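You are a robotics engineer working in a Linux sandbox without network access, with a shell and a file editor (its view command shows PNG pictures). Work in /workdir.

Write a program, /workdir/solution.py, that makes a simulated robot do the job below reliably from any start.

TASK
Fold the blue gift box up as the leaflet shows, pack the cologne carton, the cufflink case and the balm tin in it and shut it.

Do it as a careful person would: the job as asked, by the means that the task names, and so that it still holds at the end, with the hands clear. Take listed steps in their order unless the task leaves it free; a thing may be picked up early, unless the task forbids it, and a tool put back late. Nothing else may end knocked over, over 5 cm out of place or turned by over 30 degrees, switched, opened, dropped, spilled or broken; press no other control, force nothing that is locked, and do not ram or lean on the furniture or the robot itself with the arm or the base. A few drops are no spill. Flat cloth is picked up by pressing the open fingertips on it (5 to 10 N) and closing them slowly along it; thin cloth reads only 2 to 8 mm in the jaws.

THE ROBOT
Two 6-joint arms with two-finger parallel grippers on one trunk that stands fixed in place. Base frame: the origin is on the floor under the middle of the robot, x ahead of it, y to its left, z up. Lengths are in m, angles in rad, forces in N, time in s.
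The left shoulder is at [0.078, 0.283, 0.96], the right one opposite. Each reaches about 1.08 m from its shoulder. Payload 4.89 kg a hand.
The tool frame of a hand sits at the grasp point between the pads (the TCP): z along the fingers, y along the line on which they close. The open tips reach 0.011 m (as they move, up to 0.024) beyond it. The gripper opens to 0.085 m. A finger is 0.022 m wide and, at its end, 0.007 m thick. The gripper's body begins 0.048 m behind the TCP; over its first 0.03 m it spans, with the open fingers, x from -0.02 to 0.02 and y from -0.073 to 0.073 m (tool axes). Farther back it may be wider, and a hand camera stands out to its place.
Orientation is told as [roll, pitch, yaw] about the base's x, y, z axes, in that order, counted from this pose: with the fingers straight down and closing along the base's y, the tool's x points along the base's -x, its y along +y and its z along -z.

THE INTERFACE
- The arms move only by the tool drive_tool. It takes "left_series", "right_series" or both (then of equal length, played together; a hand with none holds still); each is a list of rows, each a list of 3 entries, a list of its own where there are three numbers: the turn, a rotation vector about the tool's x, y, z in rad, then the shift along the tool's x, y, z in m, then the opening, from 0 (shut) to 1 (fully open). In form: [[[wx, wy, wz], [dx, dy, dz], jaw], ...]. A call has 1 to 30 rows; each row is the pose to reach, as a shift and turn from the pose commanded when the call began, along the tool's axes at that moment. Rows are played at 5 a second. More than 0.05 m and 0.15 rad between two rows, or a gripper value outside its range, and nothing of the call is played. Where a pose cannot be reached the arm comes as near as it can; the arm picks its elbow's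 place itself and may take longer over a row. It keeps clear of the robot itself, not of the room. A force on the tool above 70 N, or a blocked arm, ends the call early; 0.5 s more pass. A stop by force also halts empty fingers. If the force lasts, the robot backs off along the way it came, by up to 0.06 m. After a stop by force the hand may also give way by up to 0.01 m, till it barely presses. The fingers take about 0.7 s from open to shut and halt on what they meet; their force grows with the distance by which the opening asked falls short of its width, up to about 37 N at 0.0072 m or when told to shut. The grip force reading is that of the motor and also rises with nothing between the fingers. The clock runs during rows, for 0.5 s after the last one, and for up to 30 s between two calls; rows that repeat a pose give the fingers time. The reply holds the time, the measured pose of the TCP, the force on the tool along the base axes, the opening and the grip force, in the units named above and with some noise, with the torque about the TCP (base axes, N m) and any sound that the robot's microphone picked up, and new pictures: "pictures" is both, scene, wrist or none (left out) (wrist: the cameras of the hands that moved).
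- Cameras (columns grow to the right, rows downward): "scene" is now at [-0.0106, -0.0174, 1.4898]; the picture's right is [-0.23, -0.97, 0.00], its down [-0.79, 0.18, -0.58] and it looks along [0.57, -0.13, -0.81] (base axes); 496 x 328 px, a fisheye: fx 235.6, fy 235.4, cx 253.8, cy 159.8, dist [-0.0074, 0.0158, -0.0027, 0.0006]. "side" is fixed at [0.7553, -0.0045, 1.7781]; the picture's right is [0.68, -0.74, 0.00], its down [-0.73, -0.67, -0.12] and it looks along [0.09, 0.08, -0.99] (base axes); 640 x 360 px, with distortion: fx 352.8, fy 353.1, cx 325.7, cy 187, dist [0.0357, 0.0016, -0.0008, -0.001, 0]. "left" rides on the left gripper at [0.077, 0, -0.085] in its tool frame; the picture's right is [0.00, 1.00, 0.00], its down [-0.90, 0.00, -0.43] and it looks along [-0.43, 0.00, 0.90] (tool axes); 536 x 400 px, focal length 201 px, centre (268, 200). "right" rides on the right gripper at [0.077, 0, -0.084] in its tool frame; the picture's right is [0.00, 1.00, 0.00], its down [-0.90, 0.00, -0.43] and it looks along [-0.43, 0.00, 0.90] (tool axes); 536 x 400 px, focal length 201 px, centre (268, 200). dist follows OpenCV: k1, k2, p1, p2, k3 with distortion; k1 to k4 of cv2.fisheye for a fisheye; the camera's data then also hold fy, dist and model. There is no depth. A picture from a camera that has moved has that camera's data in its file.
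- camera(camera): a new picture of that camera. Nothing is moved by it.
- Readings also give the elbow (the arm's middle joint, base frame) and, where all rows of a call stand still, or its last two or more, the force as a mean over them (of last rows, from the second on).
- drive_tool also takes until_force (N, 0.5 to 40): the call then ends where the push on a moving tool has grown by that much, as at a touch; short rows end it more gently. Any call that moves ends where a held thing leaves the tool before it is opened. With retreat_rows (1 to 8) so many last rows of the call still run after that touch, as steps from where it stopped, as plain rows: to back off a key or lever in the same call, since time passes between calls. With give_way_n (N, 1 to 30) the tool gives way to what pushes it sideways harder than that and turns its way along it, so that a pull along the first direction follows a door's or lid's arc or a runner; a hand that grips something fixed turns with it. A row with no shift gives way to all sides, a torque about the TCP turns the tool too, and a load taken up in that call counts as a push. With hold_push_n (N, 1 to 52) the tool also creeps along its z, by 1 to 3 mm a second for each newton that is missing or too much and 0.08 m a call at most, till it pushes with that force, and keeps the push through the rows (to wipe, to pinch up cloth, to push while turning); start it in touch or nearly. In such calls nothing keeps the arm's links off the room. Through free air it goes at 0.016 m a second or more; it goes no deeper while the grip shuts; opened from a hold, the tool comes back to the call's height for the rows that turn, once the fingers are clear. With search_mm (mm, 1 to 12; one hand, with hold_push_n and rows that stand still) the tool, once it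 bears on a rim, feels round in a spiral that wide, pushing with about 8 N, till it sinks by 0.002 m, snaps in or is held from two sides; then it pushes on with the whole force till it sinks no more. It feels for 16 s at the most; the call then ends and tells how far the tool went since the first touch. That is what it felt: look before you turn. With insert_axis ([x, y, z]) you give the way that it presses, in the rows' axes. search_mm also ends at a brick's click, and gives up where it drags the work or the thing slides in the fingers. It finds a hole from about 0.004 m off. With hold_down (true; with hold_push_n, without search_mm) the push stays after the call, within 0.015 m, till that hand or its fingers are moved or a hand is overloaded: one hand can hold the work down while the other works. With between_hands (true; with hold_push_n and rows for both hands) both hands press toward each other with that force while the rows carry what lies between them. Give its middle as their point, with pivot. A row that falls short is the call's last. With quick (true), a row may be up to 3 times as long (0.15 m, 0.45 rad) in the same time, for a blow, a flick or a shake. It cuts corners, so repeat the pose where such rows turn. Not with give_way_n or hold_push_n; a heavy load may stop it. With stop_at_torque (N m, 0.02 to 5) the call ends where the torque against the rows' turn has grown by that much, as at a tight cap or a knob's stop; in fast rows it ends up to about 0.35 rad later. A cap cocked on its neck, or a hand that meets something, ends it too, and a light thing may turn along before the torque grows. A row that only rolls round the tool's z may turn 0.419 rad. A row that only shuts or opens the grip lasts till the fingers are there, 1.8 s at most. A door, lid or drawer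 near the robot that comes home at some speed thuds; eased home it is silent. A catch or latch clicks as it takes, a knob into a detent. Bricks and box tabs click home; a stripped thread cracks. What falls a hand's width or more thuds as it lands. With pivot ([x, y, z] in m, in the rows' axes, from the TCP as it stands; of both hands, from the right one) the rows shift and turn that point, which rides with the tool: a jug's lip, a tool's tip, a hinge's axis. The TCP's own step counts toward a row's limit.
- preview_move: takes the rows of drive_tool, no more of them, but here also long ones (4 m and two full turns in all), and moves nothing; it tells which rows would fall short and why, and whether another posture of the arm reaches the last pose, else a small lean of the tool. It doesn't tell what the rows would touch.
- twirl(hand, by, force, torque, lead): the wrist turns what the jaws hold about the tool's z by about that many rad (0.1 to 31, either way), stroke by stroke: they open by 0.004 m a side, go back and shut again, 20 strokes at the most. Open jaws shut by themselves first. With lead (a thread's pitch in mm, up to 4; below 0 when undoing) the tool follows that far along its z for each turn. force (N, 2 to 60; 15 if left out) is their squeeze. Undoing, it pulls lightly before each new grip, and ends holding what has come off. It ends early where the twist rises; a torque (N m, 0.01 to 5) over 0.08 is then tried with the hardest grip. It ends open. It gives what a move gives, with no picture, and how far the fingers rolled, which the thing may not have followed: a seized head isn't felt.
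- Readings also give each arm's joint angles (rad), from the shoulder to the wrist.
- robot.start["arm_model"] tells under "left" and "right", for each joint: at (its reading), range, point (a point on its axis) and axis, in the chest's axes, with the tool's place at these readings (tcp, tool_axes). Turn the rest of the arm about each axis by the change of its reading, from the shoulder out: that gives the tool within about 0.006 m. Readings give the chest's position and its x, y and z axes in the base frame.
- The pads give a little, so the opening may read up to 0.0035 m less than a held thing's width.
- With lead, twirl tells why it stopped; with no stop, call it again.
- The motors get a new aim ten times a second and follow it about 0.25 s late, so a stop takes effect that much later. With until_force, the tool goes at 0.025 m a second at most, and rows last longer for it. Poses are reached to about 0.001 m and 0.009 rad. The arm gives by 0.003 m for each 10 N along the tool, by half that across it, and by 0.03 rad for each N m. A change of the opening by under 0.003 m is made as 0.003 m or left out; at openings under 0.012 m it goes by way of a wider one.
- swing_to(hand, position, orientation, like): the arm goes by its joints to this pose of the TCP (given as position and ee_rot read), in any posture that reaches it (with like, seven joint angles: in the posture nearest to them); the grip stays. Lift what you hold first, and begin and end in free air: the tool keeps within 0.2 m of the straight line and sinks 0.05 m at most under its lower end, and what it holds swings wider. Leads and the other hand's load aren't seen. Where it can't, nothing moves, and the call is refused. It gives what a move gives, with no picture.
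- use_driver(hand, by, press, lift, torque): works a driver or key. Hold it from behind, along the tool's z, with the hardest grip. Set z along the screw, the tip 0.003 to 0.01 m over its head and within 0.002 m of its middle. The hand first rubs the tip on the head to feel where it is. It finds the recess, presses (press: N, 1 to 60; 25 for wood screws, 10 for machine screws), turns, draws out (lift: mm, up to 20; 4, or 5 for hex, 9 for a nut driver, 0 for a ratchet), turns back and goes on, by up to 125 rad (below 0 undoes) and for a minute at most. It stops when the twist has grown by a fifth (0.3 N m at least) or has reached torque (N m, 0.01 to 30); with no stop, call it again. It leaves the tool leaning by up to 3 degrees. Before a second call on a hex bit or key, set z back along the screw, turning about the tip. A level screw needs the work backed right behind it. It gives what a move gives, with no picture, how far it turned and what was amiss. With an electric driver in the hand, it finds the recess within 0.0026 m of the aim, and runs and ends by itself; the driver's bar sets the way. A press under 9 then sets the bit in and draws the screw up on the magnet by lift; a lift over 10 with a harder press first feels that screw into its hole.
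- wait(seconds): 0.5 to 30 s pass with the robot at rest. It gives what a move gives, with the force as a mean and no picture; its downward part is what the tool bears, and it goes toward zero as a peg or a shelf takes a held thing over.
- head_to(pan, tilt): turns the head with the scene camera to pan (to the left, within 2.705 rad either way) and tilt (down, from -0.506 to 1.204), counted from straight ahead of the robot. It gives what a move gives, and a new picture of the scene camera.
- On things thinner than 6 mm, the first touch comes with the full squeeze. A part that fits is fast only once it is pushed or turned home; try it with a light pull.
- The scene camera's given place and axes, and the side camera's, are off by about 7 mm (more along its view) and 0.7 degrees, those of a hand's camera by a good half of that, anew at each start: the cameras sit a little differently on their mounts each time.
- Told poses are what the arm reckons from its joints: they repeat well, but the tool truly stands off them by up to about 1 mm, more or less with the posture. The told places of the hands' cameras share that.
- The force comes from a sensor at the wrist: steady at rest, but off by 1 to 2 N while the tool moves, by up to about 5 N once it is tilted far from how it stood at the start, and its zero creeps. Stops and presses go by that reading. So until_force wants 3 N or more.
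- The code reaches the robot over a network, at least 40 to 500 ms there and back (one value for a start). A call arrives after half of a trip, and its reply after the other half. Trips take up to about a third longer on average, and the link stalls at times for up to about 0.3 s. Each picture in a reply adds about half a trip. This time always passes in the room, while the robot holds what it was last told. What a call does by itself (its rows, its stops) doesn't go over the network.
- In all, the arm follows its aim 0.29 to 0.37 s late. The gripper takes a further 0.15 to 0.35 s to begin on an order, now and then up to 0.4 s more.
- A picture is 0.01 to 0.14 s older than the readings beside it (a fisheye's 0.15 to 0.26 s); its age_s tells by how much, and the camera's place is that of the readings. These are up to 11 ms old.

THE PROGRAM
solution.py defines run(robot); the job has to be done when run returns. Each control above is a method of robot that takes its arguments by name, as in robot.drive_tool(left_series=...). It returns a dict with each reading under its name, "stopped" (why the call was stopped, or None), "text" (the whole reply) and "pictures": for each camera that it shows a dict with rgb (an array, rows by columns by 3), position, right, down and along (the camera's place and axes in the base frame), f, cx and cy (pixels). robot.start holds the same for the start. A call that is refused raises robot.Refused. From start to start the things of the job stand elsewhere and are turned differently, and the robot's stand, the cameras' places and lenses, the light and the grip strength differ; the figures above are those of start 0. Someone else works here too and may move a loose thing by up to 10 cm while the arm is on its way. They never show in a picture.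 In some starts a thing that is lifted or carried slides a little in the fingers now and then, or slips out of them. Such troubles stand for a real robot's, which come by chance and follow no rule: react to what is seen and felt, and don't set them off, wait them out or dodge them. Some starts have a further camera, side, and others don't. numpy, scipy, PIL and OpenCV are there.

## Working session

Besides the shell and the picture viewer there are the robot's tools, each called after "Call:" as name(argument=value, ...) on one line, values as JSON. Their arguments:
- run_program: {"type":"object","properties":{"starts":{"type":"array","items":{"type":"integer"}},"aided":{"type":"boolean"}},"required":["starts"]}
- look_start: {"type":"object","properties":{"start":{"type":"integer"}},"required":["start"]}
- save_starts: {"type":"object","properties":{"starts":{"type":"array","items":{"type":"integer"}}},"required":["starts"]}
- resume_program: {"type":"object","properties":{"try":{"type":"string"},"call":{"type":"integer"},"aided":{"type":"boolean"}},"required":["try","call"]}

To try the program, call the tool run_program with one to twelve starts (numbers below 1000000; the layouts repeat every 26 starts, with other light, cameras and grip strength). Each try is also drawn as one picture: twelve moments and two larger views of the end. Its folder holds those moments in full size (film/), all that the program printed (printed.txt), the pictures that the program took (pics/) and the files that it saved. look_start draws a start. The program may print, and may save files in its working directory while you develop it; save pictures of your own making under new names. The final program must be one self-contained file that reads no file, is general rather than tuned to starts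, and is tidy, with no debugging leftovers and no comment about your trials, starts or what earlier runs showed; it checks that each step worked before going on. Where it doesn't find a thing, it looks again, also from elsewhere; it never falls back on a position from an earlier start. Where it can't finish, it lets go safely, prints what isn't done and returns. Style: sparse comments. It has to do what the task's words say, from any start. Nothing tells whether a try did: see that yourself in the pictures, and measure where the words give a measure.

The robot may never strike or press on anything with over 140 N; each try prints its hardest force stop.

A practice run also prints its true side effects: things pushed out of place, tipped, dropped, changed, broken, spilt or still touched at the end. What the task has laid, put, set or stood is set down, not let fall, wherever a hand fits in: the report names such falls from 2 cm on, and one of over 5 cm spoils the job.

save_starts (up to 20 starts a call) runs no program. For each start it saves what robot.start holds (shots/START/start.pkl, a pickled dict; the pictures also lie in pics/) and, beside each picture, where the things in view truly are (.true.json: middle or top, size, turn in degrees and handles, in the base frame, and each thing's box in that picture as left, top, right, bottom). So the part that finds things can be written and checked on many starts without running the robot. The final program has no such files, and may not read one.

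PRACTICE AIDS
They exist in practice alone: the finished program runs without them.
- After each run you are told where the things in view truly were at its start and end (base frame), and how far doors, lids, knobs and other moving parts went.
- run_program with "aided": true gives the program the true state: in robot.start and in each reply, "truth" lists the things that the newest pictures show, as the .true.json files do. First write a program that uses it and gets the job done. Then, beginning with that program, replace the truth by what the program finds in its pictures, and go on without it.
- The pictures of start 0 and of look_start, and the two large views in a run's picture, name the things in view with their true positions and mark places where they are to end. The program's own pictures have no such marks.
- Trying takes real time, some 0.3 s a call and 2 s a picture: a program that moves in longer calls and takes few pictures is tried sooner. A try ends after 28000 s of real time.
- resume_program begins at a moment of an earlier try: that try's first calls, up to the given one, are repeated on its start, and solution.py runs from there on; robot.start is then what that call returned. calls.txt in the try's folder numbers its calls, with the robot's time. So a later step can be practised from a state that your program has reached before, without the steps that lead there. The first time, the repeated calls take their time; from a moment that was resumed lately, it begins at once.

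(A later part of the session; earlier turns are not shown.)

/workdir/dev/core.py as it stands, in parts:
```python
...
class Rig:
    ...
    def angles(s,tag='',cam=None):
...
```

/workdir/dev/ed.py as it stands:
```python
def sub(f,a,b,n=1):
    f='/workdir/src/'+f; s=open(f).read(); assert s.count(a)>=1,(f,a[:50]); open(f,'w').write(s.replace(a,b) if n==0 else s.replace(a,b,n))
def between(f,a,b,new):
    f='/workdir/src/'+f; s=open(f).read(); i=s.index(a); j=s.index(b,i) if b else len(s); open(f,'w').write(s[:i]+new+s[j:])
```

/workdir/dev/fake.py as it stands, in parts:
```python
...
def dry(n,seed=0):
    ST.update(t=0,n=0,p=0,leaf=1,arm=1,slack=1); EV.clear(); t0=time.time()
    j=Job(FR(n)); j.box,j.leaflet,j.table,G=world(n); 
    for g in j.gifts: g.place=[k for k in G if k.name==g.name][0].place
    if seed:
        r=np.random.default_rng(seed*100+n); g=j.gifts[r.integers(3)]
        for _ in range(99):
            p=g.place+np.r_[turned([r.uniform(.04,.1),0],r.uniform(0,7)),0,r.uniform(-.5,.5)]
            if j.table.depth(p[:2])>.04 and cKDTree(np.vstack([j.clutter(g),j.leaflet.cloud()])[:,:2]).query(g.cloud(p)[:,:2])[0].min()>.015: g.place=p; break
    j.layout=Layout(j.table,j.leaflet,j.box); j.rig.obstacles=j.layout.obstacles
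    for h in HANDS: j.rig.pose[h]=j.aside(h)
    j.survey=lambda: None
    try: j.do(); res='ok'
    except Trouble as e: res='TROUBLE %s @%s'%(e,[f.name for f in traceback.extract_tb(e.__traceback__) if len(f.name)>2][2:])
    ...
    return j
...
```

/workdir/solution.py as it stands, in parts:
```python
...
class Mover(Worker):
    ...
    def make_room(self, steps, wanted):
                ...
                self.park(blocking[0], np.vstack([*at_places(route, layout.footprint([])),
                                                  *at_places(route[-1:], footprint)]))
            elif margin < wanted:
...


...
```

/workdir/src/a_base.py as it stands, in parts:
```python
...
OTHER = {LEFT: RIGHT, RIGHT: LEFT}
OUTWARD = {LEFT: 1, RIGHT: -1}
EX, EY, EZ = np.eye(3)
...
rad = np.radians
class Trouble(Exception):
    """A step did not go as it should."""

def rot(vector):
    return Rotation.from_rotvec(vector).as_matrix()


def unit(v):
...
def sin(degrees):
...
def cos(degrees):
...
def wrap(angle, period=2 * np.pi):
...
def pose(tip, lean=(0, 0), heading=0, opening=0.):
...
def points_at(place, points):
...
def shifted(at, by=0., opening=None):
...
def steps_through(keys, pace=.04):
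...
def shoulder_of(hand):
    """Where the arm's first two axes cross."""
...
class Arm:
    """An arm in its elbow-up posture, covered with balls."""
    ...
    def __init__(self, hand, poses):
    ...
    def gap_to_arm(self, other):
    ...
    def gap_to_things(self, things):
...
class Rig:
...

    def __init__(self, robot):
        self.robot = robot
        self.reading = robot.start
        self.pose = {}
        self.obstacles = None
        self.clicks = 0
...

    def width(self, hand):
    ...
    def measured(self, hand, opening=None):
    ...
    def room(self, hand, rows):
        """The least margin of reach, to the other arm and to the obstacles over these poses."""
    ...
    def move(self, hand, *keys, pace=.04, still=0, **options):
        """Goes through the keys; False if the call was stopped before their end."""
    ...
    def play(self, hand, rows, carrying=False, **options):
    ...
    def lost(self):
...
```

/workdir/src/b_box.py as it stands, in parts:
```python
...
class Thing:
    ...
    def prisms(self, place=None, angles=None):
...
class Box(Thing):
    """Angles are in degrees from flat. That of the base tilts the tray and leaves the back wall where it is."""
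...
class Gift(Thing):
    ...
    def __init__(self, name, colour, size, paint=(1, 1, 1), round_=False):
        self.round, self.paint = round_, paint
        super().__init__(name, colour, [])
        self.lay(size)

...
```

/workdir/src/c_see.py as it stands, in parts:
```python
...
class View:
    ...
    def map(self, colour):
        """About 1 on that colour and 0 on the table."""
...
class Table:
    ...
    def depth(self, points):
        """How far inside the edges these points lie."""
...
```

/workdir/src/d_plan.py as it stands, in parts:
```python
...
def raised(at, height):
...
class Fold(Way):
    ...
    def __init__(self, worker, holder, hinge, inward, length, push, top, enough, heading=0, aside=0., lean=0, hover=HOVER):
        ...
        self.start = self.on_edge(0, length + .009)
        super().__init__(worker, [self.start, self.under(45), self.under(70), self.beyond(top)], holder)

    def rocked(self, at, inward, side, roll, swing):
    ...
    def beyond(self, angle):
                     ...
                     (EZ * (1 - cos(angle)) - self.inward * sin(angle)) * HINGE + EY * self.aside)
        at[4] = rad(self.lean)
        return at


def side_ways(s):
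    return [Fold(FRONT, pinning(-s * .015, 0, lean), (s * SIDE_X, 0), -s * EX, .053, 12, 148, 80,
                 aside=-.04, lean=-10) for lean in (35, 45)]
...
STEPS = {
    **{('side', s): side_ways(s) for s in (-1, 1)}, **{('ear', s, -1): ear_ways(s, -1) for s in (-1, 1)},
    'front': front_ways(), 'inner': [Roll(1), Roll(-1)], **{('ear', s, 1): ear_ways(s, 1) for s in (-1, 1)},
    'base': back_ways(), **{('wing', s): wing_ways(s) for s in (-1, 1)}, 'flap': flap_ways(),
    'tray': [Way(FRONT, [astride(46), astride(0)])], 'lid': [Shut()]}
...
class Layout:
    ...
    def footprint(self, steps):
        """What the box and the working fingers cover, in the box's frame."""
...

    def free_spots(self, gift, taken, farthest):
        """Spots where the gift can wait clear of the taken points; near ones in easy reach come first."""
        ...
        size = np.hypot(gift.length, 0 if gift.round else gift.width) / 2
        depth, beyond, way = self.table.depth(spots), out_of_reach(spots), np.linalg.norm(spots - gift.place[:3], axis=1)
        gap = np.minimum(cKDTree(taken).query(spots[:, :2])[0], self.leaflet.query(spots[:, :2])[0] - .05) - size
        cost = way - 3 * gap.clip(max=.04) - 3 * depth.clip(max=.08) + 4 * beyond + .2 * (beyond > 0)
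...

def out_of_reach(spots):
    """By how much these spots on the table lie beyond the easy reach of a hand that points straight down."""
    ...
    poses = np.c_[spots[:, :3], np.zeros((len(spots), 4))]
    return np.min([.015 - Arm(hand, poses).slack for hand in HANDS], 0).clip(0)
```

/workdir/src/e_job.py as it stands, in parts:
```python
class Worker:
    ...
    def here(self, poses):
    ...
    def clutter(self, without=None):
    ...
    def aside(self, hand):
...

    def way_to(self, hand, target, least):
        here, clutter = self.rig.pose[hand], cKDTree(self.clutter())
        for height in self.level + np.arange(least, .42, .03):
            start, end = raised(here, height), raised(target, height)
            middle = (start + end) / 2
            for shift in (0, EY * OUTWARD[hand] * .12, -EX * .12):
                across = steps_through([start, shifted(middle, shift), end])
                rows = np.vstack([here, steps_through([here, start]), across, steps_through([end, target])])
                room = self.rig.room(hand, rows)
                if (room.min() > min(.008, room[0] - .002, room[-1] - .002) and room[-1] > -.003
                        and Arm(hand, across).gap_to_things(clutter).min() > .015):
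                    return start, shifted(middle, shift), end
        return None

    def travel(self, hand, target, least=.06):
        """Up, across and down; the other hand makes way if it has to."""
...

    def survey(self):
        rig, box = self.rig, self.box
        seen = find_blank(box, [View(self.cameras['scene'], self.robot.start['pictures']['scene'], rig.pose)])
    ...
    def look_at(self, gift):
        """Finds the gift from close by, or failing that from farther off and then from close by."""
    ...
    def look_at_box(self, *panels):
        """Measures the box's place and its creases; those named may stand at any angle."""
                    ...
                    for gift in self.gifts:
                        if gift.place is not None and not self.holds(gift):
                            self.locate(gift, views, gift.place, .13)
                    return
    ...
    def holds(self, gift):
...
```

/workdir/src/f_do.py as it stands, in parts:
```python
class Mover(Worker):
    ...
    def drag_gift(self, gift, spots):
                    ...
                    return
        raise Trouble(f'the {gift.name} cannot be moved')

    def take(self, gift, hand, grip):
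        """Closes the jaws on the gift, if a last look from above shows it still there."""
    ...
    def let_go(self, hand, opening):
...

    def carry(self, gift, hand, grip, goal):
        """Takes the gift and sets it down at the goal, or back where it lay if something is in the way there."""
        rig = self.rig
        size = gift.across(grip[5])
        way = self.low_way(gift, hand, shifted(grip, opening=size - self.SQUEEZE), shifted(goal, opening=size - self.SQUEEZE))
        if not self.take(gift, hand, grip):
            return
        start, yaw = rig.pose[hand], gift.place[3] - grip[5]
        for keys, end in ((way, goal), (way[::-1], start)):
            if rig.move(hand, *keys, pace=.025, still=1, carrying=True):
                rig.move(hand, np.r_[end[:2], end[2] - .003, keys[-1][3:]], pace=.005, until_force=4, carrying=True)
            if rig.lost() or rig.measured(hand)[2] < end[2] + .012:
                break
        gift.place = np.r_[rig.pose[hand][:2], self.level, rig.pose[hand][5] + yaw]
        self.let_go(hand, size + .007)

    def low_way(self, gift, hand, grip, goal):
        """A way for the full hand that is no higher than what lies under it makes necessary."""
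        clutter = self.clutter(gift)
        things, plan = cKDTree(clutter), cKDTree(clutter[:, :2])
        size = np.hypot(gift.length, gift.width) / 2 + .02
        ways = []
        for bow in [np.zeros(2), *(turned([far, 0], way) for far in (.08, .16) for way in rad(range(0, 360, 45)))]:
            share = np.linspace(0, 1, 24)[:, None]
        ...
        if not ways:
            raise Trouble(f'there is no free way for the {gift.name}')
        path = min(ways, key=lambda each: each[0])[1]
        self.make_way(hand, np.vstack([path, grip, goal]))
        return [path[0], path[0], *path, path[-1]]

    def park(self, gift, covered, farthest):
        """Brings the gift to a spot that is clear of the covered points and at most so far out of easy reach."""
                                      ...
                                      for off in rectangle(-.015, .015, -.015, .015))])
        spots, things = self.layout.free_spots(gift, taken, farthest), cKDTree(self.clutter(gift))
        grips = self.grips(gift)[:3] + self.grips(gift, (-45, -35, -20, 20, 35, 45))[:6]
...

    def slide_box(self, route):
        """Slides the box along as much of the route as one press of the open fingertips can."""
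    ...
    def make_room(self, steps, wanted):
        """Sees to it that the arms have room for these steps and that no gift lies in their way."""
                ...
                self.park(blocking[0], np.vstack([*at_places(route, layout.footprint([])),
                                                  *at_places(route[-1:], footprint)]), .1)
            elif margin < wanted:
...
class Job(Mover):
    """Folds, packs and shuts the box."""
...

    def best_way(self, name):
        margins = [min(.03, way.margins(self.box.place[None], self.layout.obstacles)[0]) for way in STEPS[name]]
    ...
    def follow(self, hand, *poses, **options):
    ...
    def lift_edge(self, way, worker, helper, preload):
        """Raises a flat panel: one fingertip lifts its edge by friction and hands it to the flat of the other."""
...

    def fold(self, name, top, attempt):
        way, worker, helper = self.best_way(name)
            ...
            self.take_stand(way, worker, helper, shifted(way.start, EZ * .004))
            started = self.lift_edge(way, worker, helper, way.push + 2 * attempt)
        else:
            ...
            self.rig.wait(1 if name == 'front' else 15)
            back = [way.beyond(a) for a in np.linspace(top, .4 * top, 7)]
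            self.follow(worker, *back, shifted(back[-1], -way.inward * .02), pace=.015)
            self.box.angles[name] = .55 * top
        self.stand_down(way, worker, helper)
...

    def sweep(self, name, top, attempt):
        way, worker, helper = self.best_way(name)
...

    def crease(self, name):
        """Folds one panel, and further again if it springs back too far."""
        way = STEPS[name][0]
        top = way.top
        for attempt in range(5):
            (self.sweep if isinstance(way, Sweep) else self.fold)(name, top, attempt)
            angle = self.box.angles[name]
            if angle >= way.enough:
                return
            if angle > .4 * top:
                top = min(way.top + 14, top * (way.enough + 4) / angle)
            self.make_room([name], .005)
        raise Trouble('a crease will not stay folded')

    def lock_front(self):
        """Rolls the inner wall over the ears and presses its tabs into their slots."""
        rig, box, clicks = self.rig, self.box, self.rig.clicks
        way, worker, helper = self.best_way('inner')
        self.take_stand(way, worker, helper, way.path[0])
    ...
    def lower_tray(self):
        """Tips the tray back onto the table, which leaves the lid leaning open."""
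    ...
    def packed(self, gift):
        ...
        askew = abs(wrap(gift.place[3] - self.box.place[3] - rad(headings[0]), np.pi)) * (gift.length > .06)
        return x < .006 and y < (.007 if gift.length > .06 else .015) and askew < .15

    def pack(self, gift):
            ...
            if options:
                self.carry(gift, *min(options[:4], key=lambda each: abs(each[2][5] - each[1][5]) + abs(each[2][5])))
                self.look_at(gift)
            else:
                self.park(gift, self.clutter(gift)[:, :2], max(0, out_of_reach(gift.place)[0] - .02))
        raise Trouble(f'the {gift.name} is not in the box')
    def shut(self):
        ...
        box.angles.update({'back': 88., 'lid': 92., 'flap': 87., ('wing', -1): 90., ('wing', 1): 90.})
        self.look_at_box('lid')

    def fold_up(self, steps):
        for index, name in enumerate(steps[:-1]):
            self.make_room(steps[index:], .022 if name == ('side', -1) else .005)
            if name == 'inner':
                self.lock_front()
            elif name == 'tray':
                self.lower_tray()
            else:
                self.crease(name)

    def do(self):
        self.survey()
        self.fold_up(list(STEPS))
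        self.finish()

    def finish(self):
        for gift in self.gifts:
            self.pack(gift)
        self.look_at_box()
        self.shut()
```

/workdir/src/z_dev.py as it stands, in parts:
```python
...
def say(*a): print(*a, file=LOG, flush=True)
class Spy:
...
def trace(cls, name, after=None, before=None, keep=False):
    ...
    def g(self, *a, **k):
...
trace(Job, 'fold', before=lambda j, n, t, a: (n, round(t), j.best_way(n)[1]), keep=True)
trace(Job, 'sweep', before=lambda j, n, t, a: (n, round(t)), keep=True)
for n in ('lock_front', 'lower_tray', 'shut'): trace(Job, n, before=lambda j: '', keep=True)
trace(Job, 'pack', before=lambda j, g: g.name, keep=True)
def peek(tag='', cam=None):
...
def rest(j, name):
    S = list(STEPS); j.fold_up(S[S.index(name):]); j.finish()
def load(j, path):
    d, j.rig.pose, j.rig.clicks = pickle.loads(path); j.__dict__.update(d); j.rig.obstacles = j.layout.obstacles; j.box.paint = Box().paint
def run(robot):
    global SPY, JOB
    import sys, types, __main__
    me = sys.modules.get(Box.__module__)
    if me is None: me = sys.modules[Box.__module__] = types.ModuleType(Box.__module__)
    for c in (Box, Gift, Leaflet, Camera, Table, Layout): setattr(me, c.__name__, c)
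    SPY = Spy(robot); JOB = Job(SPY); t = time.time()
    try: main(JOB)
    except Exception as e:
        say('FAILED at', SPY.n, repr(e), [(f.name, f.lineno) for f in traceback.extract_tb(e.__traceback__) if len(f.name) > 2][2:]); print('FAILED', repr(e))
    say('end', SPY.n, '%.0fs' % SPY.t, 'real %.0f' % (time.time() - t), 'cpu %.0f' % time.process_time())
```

```bash
cd /workdir; cat > /tmp/q.py <<'E'
exec(open('/workdir/dev/fake.py').read().rsplit("if __name__",1)[0])
for n,k in ((4,1),(20,0)):
    j=dry(n); g=j.gifts[k]; print(g.place*100, j.leaflet.place*100)
    things=cKDTree(j.clutter(g))
    for lean, hand, side in itertools.product((20, 35, 45, 55), HANDS, (1, -1)):
        toward = unit(shoulder_of(hand)[:2] - g.place[:2])
        tip = g.place[:3] + np.r_[-toward * .007 * cos(lean) * (lean > 0), g.height + .007 * sin(lean)]
        at = pose(tip, toward * lean, np.degrees(wrap(np.arctan2(toward[1], toward[0]) + side * np.pi / 2)))
        a=Arm(hand,at); print(lean,hand,side,'sl%.0f leaf%.0f th%.0f'%(a.slack[0]*1e3,a.gap_to_things(j.rig.obstacles)[0]*1e3,a.gap_to_things(things)[0]*1e3))
j=dry(11); print(j.box.place*[100,100,0,57.3],j.leaflet.place*[100,100,0,57.3]); way,w,h=j.best_way(('side',-1)); 
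for hand,at in ((h,j.here(shifted(way.holder,EZ*.008))),(w,j.here(shifted(way.start,EZ*.004)))):
    print(hand,at*[100,100,100,57,57,57,1],j.rig.pose[hand]*[100,100,100,57,57,57,1])
E
OMP_NUM_THREADS=1 python3 /tmp/q.py | cut -c1-200
```

```text
4 TROUBLE the balm tin cannot be moved @['pack', 'park', 'drag_gift'] carry-ul slide LOCK TRAY carry-ol35 carry-ol drag-a | 757s 225c 37p leaf35 arm-2 sl17 cpu13
[104.2  -3.6  74.  272.3] [87.9 28.2 74.  12.2]
20 left 1 sl-86 leaf48 th48
20 left -1 sl-86 leaf48 th48
20 right 1 sl-58 leaf48 th48
20 right -1 sl-58 leaf48 th48
35 left 1 sl-36 leaf48 th48
35 left -1 sl-36 leaf48 th48
35 right 1 sl-7 leaf48 th-10
35 right -1 sl-7 leaf48 th-10
45 left 1 sl-13 leaf48 th48
45 left -1 sl-13 leaf48 th48
45 right 1 sl15 leaf48 th-29
45 right -1 sl15 leaf48 th-29
55 left 1 sl-1 leaf48 th22
55 left -1 sl-1 leaf48 th22
55 right 1 sl27 leaf48 th-42
55 right -1 sl27 leaf48 th-42
20 TROUBLE the cologne carton cannot be moved @['pack', 'park', 'drag_gift'] carry-ul slide LOCK TRAY drag-o | 688s 203c 32p leaf48 arm-2 sl18 cpu13
[104.2  12.7  74.   34.9] [ 77.1  55.2  74.  -15.7]
20 left 1 sl-28 leaf48 th37
20 left -1 sl-28 leaf48 th37
20 right 1 sl-128 leaf48 th48
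20 right -1 sl-128 leaf48 th48
35 left 1 sl23 leaf48 th-2
35 left -1 sl23 leaf48 th-2
35 right 1 sl-77 leaf48 th48
35 right -1 sl-77 leaf48 th48
45 left 1 sl46 leaf48 th-38
45 left -1 sl46 leaf48 th-38
45 right 1 sl-54 leaf48 th48
45 right -1 sl-54 leaf48 th48
55 left 1 sl57 leaf48 th-34
55 left -1 sl57 leaf48 th-34
55 right 1 sl-42 leaf48 th28
55 right -1 sl-42 leaf48 th28
11 TROUBLE the arms are in each other's way @['crease', 'fold', 'take_stand', 'both_to'] slide | 59s 13c 2p leaf48 arm61 sl95 cpu5
[ 59.9   4.1   0.  -66.1] [ 86.9  32.8   0.  -41. ]
left [ 60.6   2.8  75.5  31.8  14.1 -65.8   0. ] [ 38.  58. 110.   0.   0.   0.   0.]
right [ 53.3  19.2  74.4   0.    0.  -65.8   0. ] [ 53.3  19.2  74.4   0.    0.  -65.8   0. ]
```

```bash
cd /workdir; cat > /tmp/q.py <<'E'
exec(open('/workdir/dev/fake.py').read().rsplit("if __name__",1)[0])
j=dry(11); way,w,h=j.best_way(('side',-1)); 
A,B=j.here(shifted(way.holder,EZ*.008)),j.here(shifted(way.start,EZ*.004))
for name in STEPS:
    way2,w2,h2=j.best_way(name)
    if way2.holder is not None:
        p,q=zip(*way2.stands); print(name,(Arm(w2,j.here(p)).gap_to_arm(Arm(h2,j.here(q)))*1e3).round())
for hand,t,o in ((h,A,B),(w,B,A)):
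    j.rig.pose[OTHER[hand]]=o; j.rig.pose[hand]=j.aside(hand)
    print(hand,(j.rig.room(hand,np.array([shifted(t,EZ*z) for z in np.arange(0,.3,.02)]))*1e3).round())
    for ht in (.06,.12,.2,.3):
        print(ht,(j.rig.room(hand,steps_through([j.aside(hand),raised(t,.74+ht)]))*1e3).round())
E
OMP_NUM_THREADS=1 python3 /tmp/q.py | cut -c1-200
```

```text
11 TROUBLE the arms are in each other's way @['crease', 'fold', 'take_stand', 'both_to'] slide | 59s 13c 2p leaf48 arm61 sl95 cpu5
('side', -1) [26. 29. 14. 31.  4.]
('side', 1) [49. 34. 26. 33. 86.]
('ear', -1, -1) [108.  99.  61.  39.  42.  55.]
('ear', 1, -1) [115.  99.  61.  39.  42. 145.]
front [156. 137. 115.  84. 165.]
inner [187.  84.  47.  -2. 191.  19.  44.  14.]
('ear', -1, 1) [108.  87.  51.  34.  34.  98.]
('ear', 1, 1) [68. 66. 41. 20.  3. 92.]
base [131. 115.  84.  37. 138.]
('wing', -1) [44. 33. 17. 13. 89.]
('wing', 1) [52. 37. 28. 19. 92.]
flap [ 56.  46.  36.  37. 111.]
lid [241. 153. 152. 121.  93. 274.   5.  63.]
left [27. 35. 40. 43. 35. 21.  9.  2.  0. -1.  2.  6.  1.  2. 10.]
0.06 [ 48.  48.  48.  48.  48.  48.  48.  48.  33.   1. -29. -52. -33. -21. -21.  -6.  20.  40.]
0.12 [ 48.  48.  48.  48.  48.  48.  48.  48.  42.   9. -23. -52. -37. -21. -25.  -7.  10.  17.]
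0.2 [ 48.  48.  48.  48.  48.  48.  48.  48.  41.   6. -27. -42. -15.  -3.  -1.   3.  -1.]
0.3 [ 48.  48.  48.  48.  48.  48.  48.  48.  48.  27.  -1. -15.  -2.  27.  32.  20.  13.]
right [ 27.  20.  12.   6.   4.   4.   4.   4.   6.   7.   1.  -8. -25. -39. -43.]
0.06 [48. 48. 48. 48. 48. 48. 48. 48. 48. 48. 48. 48. 48. 48. 48. 48. 48. 48. 48. 48. 40.  7.]
0.12 [48. 48. 48. 48. 48. 48. 48. 48. 48. 48. 48. 48. 48. 48. 48. 48. 48. 48. 47. 48. 39.  5.]
0.2 [48. 48. 48. 48. 48. 48. 48. 48. 48. 48. 48. 48. 48. 48. 48. 48. 48. 44. 37. 25.  2.]
0.3 [ 48.  48.  48.  48.  48.  48.  48.  48.  48.  48.  48.  48.  48.  48.  48.  48.  48.  48.  40.   0. -37.]
```

```bash
cd /workdir; python3 - <<'E'
exec(open('dev/ed.py').read())
d='d_plan.py'
sub(d,"def free_spots(self, gift, taken, farthest):","def free_spots(self, gift, taken, hands, farthest):")
sub(d,"        depth, beyond, way = self.table.depth(spots), out_of_reach(spots), np.linalg.norm(spots - gift.place[:3], axis=1)\n",
"        depth, beyond = self.table.depth(spots), out_of_reach(spots, hands)\n        way = np.linalg.norm(spots - gift.place[:3], axis=1)\n")
sub(d,"def out_of_reach(spots):","def out_of_reach(spots, hands=HANDS):")
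sub(d,"Arm(hand, poses).slack for hand in HANDS], 0)","Arm(hand, poses).slack for hand in hands], 0)")
sub(d,"self.beyond(top)], holder)\n","self.beyond(top)], holder,\n                         [(raised(self.leaving(top), hover), holder)])\n")
sub(d,"        at[4] = rad(self.lean)\n        return at\n","        at[4] = rad(self.lean)\n        return at\n\n    def leaving(self, top):\n        return shifted(self.beyond(.4 * top), -self.inward * .02)\n")
f='f_do.py'
sub(f,'''            back = [way.beyond(a) for a in np.linspace(top, .4 * top, 7)]
            self.follow(worker, *back, shifted(back[-1], -way.inward * .02), pace=.015)
''','''            self.follow(worker, *map(way.beyond, np.linspace(top, .4 * top, 7)), way.leaving(top), pace=.015)
''')
sub(f,"def park(self, gift, covered, farthest):","def park(self, gift, covered, hands=HANDS, farthest=.1):")
sub(f,"free_spots(gift, taken, farthest)","free_spots(gift, taken, hands, farthest)")
sub(f,"footprint)]), .1)","footprint)]))")
sub(f,"self.park(gift, self.clutter(gift)[:, :2], max(0, out_of_reach(gift.place)[0] - .02))","self.bring_nearer(gift, self.clutter(gift)[:, :2])")
sub(f,"    def slide_box(",'''    def packers(self):
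        """The hands that reach all of the box's floor."""
        floor = points_at(self.box.place, [[-.05, 0, 0], [.05, 0, 0]])
        return [hand for hand in HANDS if out_of_reach(floor, [hand]).max() < .01] or HANDS

    def bring_nearer(self, gift, covered):
        hands = self.packers()
        self.park(gift, covered, hands, max(0, out_of_reach(gift.place, hands)[0] - .02))

    def fetch_gifts(self, steps):
        """Brings far gifts nearer while the arms can still reach low over the flat box."""
        covered = points_at(self.box.place, self.layout.footprint(steps))
        for gift in sorted(self.gifts, key=lambda gift: out_of_reach(gift.place)[0]):
            for _ in range(4):
                if out_of_reach(gift.place)[0] < .012:
                    break
                self.look_at(gift)
                try:
                    self.bring_nearer(gift, covered)
                except NoRoom:
                    break

    def slide_box(''')
sub(f,"raise Trouble(f'the {gift.name} cannot be moved')","raise NoRoom(f'the {gift.name} cannot be moved')")
sub(f,"raise Trouble(f'there is no free way for the {gift.name}')","raise NoRoom(f'there is no free way for the {gift.name}')")
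sub('a_base.py','''def rot(vector)''','''class NoRoom(Trouble):
    """A move was not begun."""


def rot(vector)''')
between(f,"    def fold_up(","    def finish(",'''    def fold_up(self, steps):
        for index, name in enumerate(steps[:-1]):
            self.make_room(steps[index:], .005)
            if name == 'inner':
                self.lock_front()
            elif name == 'tray':
                self.lower_tray()
            else:
                self.crease(name)

    def do(self):
        self.survey()
        self.make_room(STEPS, .022)
        self.fetch_gifts(STEPS)
        self.fold_up(list(STEPS))
        self.finish()

''')
e='e_job.py'
between(e,"    def way_to(","    def travel(",'''    def way_to(self, hand, target, least):
        here, clutter = self.rig.pose[hand], cKDTree(self.clutter())
        for margin, height, shift in itertools.product((.008, .001), self.level + np.arange(least, .42, .03),
                                                       (0, EY * OUTWARD[hand] * .12, -EX * .12)):
            start, end = raised(here, height), raised(target, height)
            middle = shifted((start + end) / 2, shift)
            across = steps_through([start, middle, end])
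            room = self.rig.room(hand, np.vstack([here, steps_through([here, start]), across, steps_through([end, target])]))
            if (room.min() > min(margin, room[0] - .002, room[-1] - .002) and room[-1] > -.003
                    and Arm(hand, across).gap_to_things(clutter).min() > .015):
                return start, middle, end
        return None

''')
E
dev/dry 0
```

```text
0 ok carry-or35 carry-ul slide carry-or35 carry-al35 LOCK TRAY carry-or carry-al carry-ul SHUT | 970s 287c 53p leaf34 arm-2 sl3 cpu17
1 ok slide carry-ol20 carry-al35 LOCK TRAY carry-ol carry-ar carry-ul SHUT | 914s 267c 47p leaf48 arm-2 sl14 cpu11
2 ok carry-ul slide drag-o drag-a LOCK TRAY carry-ol carry-al carry-ul SHUT | 921s 269c 48p leaf48 arm-2 sl2 cpu13
3 ok slide LOCK TRAY carry-or carry-al carry-ul SHUT | 829s 242c 41p leaf28 arm-2 sl20 cpu12
4 ok carry-ul slide carry-ol35 carry-ar45 LOCK TRAY carry-ol20 carry-ol carry-ar !carry-2 carry-ul SHUT | 973s 287c 52p leaf27 arm-2 sl-2 cpu17
5 ok carry-ul LOCK TRAY carry-ol carry-ar carry-ul SHUT | 858s 251c 42p leaf38 arm-2 sl16 cpu8
6 ok carry-ul slide drag-o carry-al35 LOCK TRAY carry-or carry-al carry-ul SHUT | 922s 271c 49p leaf48 arm-2 sl13 cpu16
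7 ok LOCK TRAY carry-or carry-al carry-ul SHUT | 814s 237c 39p leaf34 arm-2 sl11 cpu7
8 ok slide carry-ol20 LOCK TRAY carry-ol carry-al carry-ul SHUT | 860s 254c 44p leaf48 arm-2 sl20 cpu11
9 ok slide carry-al20 drag-o LOCK TRAY carry-ol carry-al carry-ul SHUT | 883s 259c 46p leaf41 arm-2 sl9 cpu14
10 ok slide carry-ol45 LOCK TRAY carry-or carry-al carry-ul SHUT | 926s 262c 44p leaf30 arm-2 sl17 cpu15
11 ok slide LOCK TRAY carry-or carry-al !carry-2 carry-ul SHUT | 833s 244c 41p leaf27 arm-2 sl-2 cpu12
12 ok carry-ar20 carry-or35 LOCK TRAY carry-ol !carry-2 carry-ar carry-ul SHUT | 891s 261c 45p leaf48 arm-2 sl-2 cpu9
13 ok slide LOCK TRAY carry-ol carry-ar carry-ul SHUT | 848s 245c 41p leaf20 arm-2 sl16 cpu11
14 ok carry-ul slide carry-ol35 carry-al35 LOCK TRAY carry-ol carry-al carry-ul SHUT | 924s 277c 50p leaf47 arm-2 sl5 cpu14
15 ok carry-ar20 LOCK TRAY carry-ol carry-ar carry-ul SHUT | 861s 250c 42p leaf46 arm-2 sl14 cpu6
16 ok slide carry-or35 carry-or20 carry-ar35 LOCK TRAY carry-ol carry-ar !carry-1 carry-ul SHUT | 946s 277c 50p leaf23 arm-2 sl-1 cpu12
17 ok carry-ol20 carry-ar20 LOCK TRAY carry-ol carry-ar carry-ul SHUT | 900s 262c 45p leaf48 arm-2 sl12 cpu8
18 ok carry-ul slide carry-al20 LOCK TRAY carry-ol20 carry-ol carry-al carry-ul SHUT | 922s 274c 49p leaf48 arm-2 sl7 cpu15
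19 ok carry-ul20 slide carry-ul20 carry-ar35 drag-o drag-o LOCK TRAY carry-or35 carry-or carry-al carry-ul SHUT | 999s 295c 55p leaf22 arm-2 sl4 cpu18
20 ok carry-ul slide carry-al35 carry-ol45 LOCK TRAY carry-ol carry-al carry-ul SHUT | 939s 278c 50p leaf48 arm-2 sl9 cpu16
21 ok slide carry-ar35 LOCK TRAY carry-or20 !carry-2 carry-ol carry-ar carry-ur SHUT | 926s 268c 46p leaf26 arm-2 sl-2 cpu12
22 ok carry-ul slide LOCK TRAY carry-or carry-ar carry-ul carry-ur SHUT | 911s 268c 46p leaf34 arm-2 sl13 cpu16
23 ok LOCK TRAY carry-or carry-al carry-ul SHUT | 815s 238c 39p leaf48 arm-2 sl17 cpu7
24 ok slide LOCK TRAY carry-ol carry-ar carry-ul SHUT | 846s 245c 41p leaf48 arm-2 sl7 cpu13
25 ok slide carry-or45 LOCK TRAY carry-or carry-ar carry-ul SHUT | 897s 258c 44p leaf46 arm-2 sl12 cpu13
```

```bash
cd /workdir; python3 - <<'E'
exec(open('dev/ed.py').read())
e='e_job.py'
sub(e,"    def survey(self):\n        rig, box",'''    def draw_back(self):
        """Lets go and lifts the hands as far clear as they have room to."""
        rig = self.rig
        for hand in HANDS:
            rig.pose[hand] = rig.measured(hand)
            if rig.width(hand) > rig.pose[hand][6] + .003:
                rig.play(hand, np.array([shifted(rig.pose[hand], opening=rig.width(hand) + .015)] * 4))
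        for hand in HANDS * 2 if self.box.place is not None else ():
            if rig.pose[hand][2] < self.level + .18:
                rows = np.linspace(rig.pose[hand], raised(rig.pose[hand], self.level + .19), 13)
                room = rig.room(hand, rows)
                rig.play(hand, rows[1:np.r_[room > min(0, room[0]) - .004, False].argmin()])

    def persist(self, step, *arguments, tries=3, panels=None):
        """Does the step; after trouble it draws back, looks at these panels and begins the step anew."""
        for left in reversed(range(tries)):
            try:
                return step(*arguments)
            except Trouble:
                if not left:
                    raise
                self.draw_back()
                if panels is not None:
                    self.look_at_box(*panels)

    def survey(self):
        rig, box''')
sub(e,"""                self.look_at(gift)

    def feel_level""","""                self.look_at(gift)
        corners = box.prisms()
        self.look_at_box()
        if abs(box.prisms() - corners).max() > .012:
            raise Trouble('the flat box does not lie still')

    def feel_level""")
sub(e,"""                        if gift.place is not None and not self.holds(gift):
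""","""                        if not self.holds(gift):
""")
f='f_do.py'
between(f,"    def carry(","    def low_way(",'''    def carry(self, gift, hand, grip, goal):
        """Takes the gift and sets it down at the goal, or back where it lay if something is in the way there."""
        rig = self.rig
        size = gift.across(grip[5])
        way = self.low_way(gift, hand, *(shifted(at, opening=size - self.SQUEEZE) for at in (grip, goal)))
        if not self.take(gift, hand, grip):
            return
        start, yaw = rig.pose[hand], gift.place[3] - grip[5]
        if rig.move(hand, *way, pace=.025, still=1, carrying=True):
            self.lower(hand, goal[2])
        if not rig.lost() and rig.measured(hand)[2] > goal[2] + .012:
            passed = np.linalg.norm(way[:, :2] - rig.pose[hand][:2], axis=1).argmin()
            if rig.move(hand, way[passed], *way[passed::-1], pace=.025, still=1, carrying=True) or not rig.lost():
                self.lower(hand, start[2])
        gift.place = np.r_[rig.pose[hand][:2], self.level, rig.pose[hand][5] + yaw]
        gift.set_down = not rig.lost()
        self.let_go(hand, size + .007)

    def lower(self, hand, height):
        at = self.rig.pose[hand]
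        self.rig.move(hand, np.r_[at[:2], height - .003, at[3:]], pace=.005, until_force=4, carrying=True)

''')
sub(f,"return [path[0], path[0], *path, path[-1]]","return np.array([path[0], path[0], *path, path[-1]])")
sub('b_box.py',"self.round, self.paint = round_, paint\n","self.round, self.paint, self.set_down = round_, paint, True\n")
sub(f,"def sweep(self, name, top, attempt):","def sweep(self, name, top):")
between(f,"    def crease(","    def lock_front(",'''    def crease(self, name):
        """Folds one panel, and further again if it springs back too far."""
        way = STEPS[name][0]
        top = way.top
        for attempt in range(5):
            if isinstance(way, Sweep):
                self.sweep(name, top)
            else:
                self.fold(name, top, way.push + 2 * attempt)
            angle = self.box.angles[name]
            if angle >= way.enough:
                return
            if angle > .4 * top:
                top = min(way.top + 14, top * (way.enough + 4) / angle)
            self.make_room([name], .005)
        raise Trouble('a crease will not stay folded')

''')
sub(f,"def fold(self, name, top, attempt):","def fold(self, name, top, preload):")
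sub(f,"self.lift_edge(way, worker, helper, way.push + 2 * attempt)","self.lift_edge(way, worker, helper, preload)")
sub(f,"return x < .006 and y < (.007 if gift.length > .06 else .015) and askew < .15","return gift.set_down and x < .006 and y < (.007 if gift.length > .06 else .015) and askew < .15")
sub(f,"""abs(each[2][5])))
                self.look_at(gift)
""","""abs(each[2][5])))
                self.look_at_box()
                self.look_at(gift)
""")
between(f,"        self.look_at_box('lid')\n",None,'''        self.look_at_box('lid')
        if box.angles['back'] + box.angles['lid'] < 172:
            raise Trouble('the lid has not stayed shut')

    def fold_step(self, steps):
        name = steps[0]
        self.make_room(steps, .005)
        if name == 'inner':
            self.lock_front()
        elif name == 'tray':
            self.lower_tray()
        else:
            self.crease(name)

    def fold_up(self, steps):
        for index, name in enumerate(steps[:-1]):
            panels = {'inner': ('front', 'top', 'inner'), 'tray': ('base', 'back')}.get(name, [name])
            self.persist(self.fold_step, steps[index:], panels=panels)

    def prepare(self):
        self.make_room(STEPS, .022)
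        self.fetch_gifts(STEPS)

    def pack_all(self):
        for gift in self.gifts + self.gifts[:-1]:
            self.pack(gift)
        if not all(map(self.packed, self.gifts)):
            raise Trouble('the gifts do not all lie in their places')

    def do(self):
        self.persist(self.survey)
        self.persist(self.prepare, panels=())
        self.fold_up(list(STEPS))
        self.to_do.pop(0)
        self.persist(self.pack_all, panels=())
        self.to_do.pop(0)
        self.persist(self.shut, panels=('back', 'lid', 'flap'))
        self.to_do.pop(0)
''')
sub(f,"    def best_way(self, name):",'''    def __init__(self, robot):
        super().__init__(robot)
        self.to_do = ['folding the box', 'packing the gifts', 'shutting the lid']

    def best_way(self, name):''')
open('src/g_run.py','w').write('''

def run(robot):
    job = Job(robot)
    try:
        job.do()
        print('The box is folded, packed and shut.')
    except (Trouble, robot.Refused) as trouble:
        print(f'Not done: {", ".join(job.to_do)} ({trouble}).')
    job.draw_back()
''')
z='z_dev.py'
sub(z,"before=lambda j, n, t, a: (n, round(t)), keep","before=lambda j, n, t: (n, round(t)), keep")
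sub(z,"j.fold_up(S[S.index(name):]); j.finish()","j.fold_up(S[S.index(name):]); finish(j)\ndef finish(j):\n    j.persist(j.pack_all, panels=()); j.persist(j.shut, panels=('back', 'lid', 'flap'))")
sub(z,"def load(j, path):","""_tinit = Trouble.__init__
def tinit(s, *a):
    _tinit(s, *a); say('  TROUBLE', SPY.n, a, [(f.name, f.lineno) for f in traceback.extract_stack() if f.filename == __file__ and len(f.name) > 2][3:-1] if '__file__' in globals() else [f.name for f in traceback.extract_stack() if len(f.name) > 2][-6:-1])
Trouble.__init__ = tinit
def load(j, path):""")
sub(z,"j.box.paint = Box().paint","j.box.paint = Box().paint\n    for g in j.gifts: g.__dict__.setdefault('set_down', True)")
sub(z,"trace(Job, 'pack',","trace(Job, 'prepare', before=lambda j: '', keep=True)\ntrace(Job, 'pack',")
E
cat > src/fin <<'E'
#!/bin/sh
cd /workdir/src; cat a_base.py b_box.py c_see.py d_plan.py e_job.py f_do.py g_run.py > ../solution.py; python3 -m py_compile ../solution.py
E
chmod +x src/fin
sed -i "s/j.survey=lambda: None/j.survey=lambda: None; j.draw_back=lambda: EV.append('RETRY')/" dev/fake.py; dev/dry 26
```

```text
0 ok carry-or35 carry-ul slide carry-or35 carry-al35 LOCK TRAY carry-or carry-al carry-ul SHUT | 997s 293c 59p leaf34 arm-2 sl3 cpu20
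1 ok slide carry-ol20 carry-al35 LOCK TRAY carry-ol carry-ar carry-ul SHUT | 936s 273c 53p leaf48 arm-2 sl11 cpu15
2 TROUBLE the balm tin cannot be moved @['pack_all', 'pack', 'bring_nearer', 'park', 'drag_gift'] carry-ul slide drag-o drag-a LOCK TRAY carry-ol drag-a RETRY drag-a RETRY drag-a | 789s 232c 48p leaf48 arm-2 sl2 cpu20
3 ok slide LOCK TRAY carry-or carry-al carry-ul SHUT | 857s 249c 47p leaf48 arm-2 sl33 cpu13
4 ok carry-ul slide carry-ol35 carry-or35 carry-ar45 LOCK TRAY carry-or carry-ar carry-ul SHUT | 1015s 297c 59p leaf35 arm-2 sl9 cpu18
5 ok carry-ul drag-o LOCK TRAY carry-ol carry-ar carry-ul SHUT | 892s 261c 50p leaf38 arm-2 sl11 cpu9
6 ok carry-ul slide drag-o drag-a LOCK TRAY carry-or carry-al carry-ul SHUT | 939s 272c 54p leaf48 arm-2 sl10 cpu17
7 ok LOCK TRAY carry-ol carry-al carry-ul SHUT | 850s 245c 45p leaf34 arm-2 sl11 cpu8
8 ok slide carry-ol20 LOCK TRAY carry-ol carry-al carry-ul SHUT | 897s 262c 50p leaf48 arm-2 sl12 cpu13
9 ok slide carry-ar20 drag-o LOCK TRAY carry-ol carry-ar carry-ul SHUT | 924s 268c 52p leaf41 arm-2 sl2 cpu15
10 ok slide carry-ol45 LOCK TRAY carry-or carry-al carry-ul SHUT | 918s 264c 50p leaf22 arm-2 sl7 cpu16
11 ok slide LOCK TRAY carry-or carry-ar carry-ul SHUT | 858s 250c 47p leaf27 arm-2 sl16 cpu13
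12 ok carry-ar20 drag-o LOCK TRAY carry-ol19 carry-ol carry-ar carry-ul SHUT | 922s 272c 52p leaf48 arm-2 sl5 cpu10
13 ok slide LOCK TRAY carry-ol carry-ar carry-ul SHUT | 869s 252c 47p leaf28 arm-2 sl24 cpu14
14 ok carry-ul slide carry-ol20 carry-al35 LOCK TRAY carry-ol carry-al carry-ul SHUT | 948s 283c 56p leaf47 arm-2 sl6 cpu18
15 ok LOCK TRAY carry-ol carry-ar carry-ul SHUT | 838s 243c 45p leaf46 arm-2 sl19 cpu8
16 ok slide carry-ar35 drag-o LOCK TRAY carry-ol carry-ar !carry-1 carry-ul SHUT | 913s 266c 52p leaf18 arm-2 sl-1 cpu15
17 ok carry-ar20 LOCK TRAY carry-ol20 carry-ol carry-ar carry-ul SHUT | 895s 263c 50p leaf48 arm-2 sl15 cpu9
18 ok carry-ul slide carry-al20 LOCK TRAY carry-ol20 carry-ol carry-al carry-ul SHUT | 959s 281c 55p leaf48 arm-2 sl7 cpu17
19 TROUBLE the balm tin cannot be moved @['pack_all', 'pack', 'bring_nearer', 'park', 'drag_gift'] carry-ur20 slide carry-ur20 drag-o drag-a LOCK TRAY carry-ol drag-a RETRY drag-a RETRY drag-a | 822s 240c 51p leaf44 arm-2 sl13 cpu18
20 ok carry-ul slide carry-al35 drag-o LOCK TRAY carry-ol carry-al carry-ul SHUT | 952s 279c 55p leaf48 arm-2 sl4 cpu17
21 ok slide carry-or20 carry-ar35 LOCK TRAY carry-or carry-al carry-ur SHUT | 960s 276c 53p leaf39 arm-2 sl13 cpu13
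22 ok slide LOCK TRAY carry-or carry-ar carry-ul carry-ur SHUT | 879s 258c 49p leaf34 arm-2 sl13 cpu13
23 ok LOCK TRAY carry-or20 carry-or carry-al carry-ul SHUT | 865s 254c 47p leaf48 arm-2 sl15 cpu8
24 ok slide LOCK TRAY carry-ol carry-ar carry-ul SHUT | 855s 249c 47p leaf48 arm-2 sl7 cpu14
25 ok slide carry-or45 LOCK TRAY carry-or carry-ar20 carry-ar carry-ul SHUT | 940s 273c 52p leaf46 arm-2 sl14 cpu15
```

```bash
cd /workdir; src/mk
```

```text
(no output)
```

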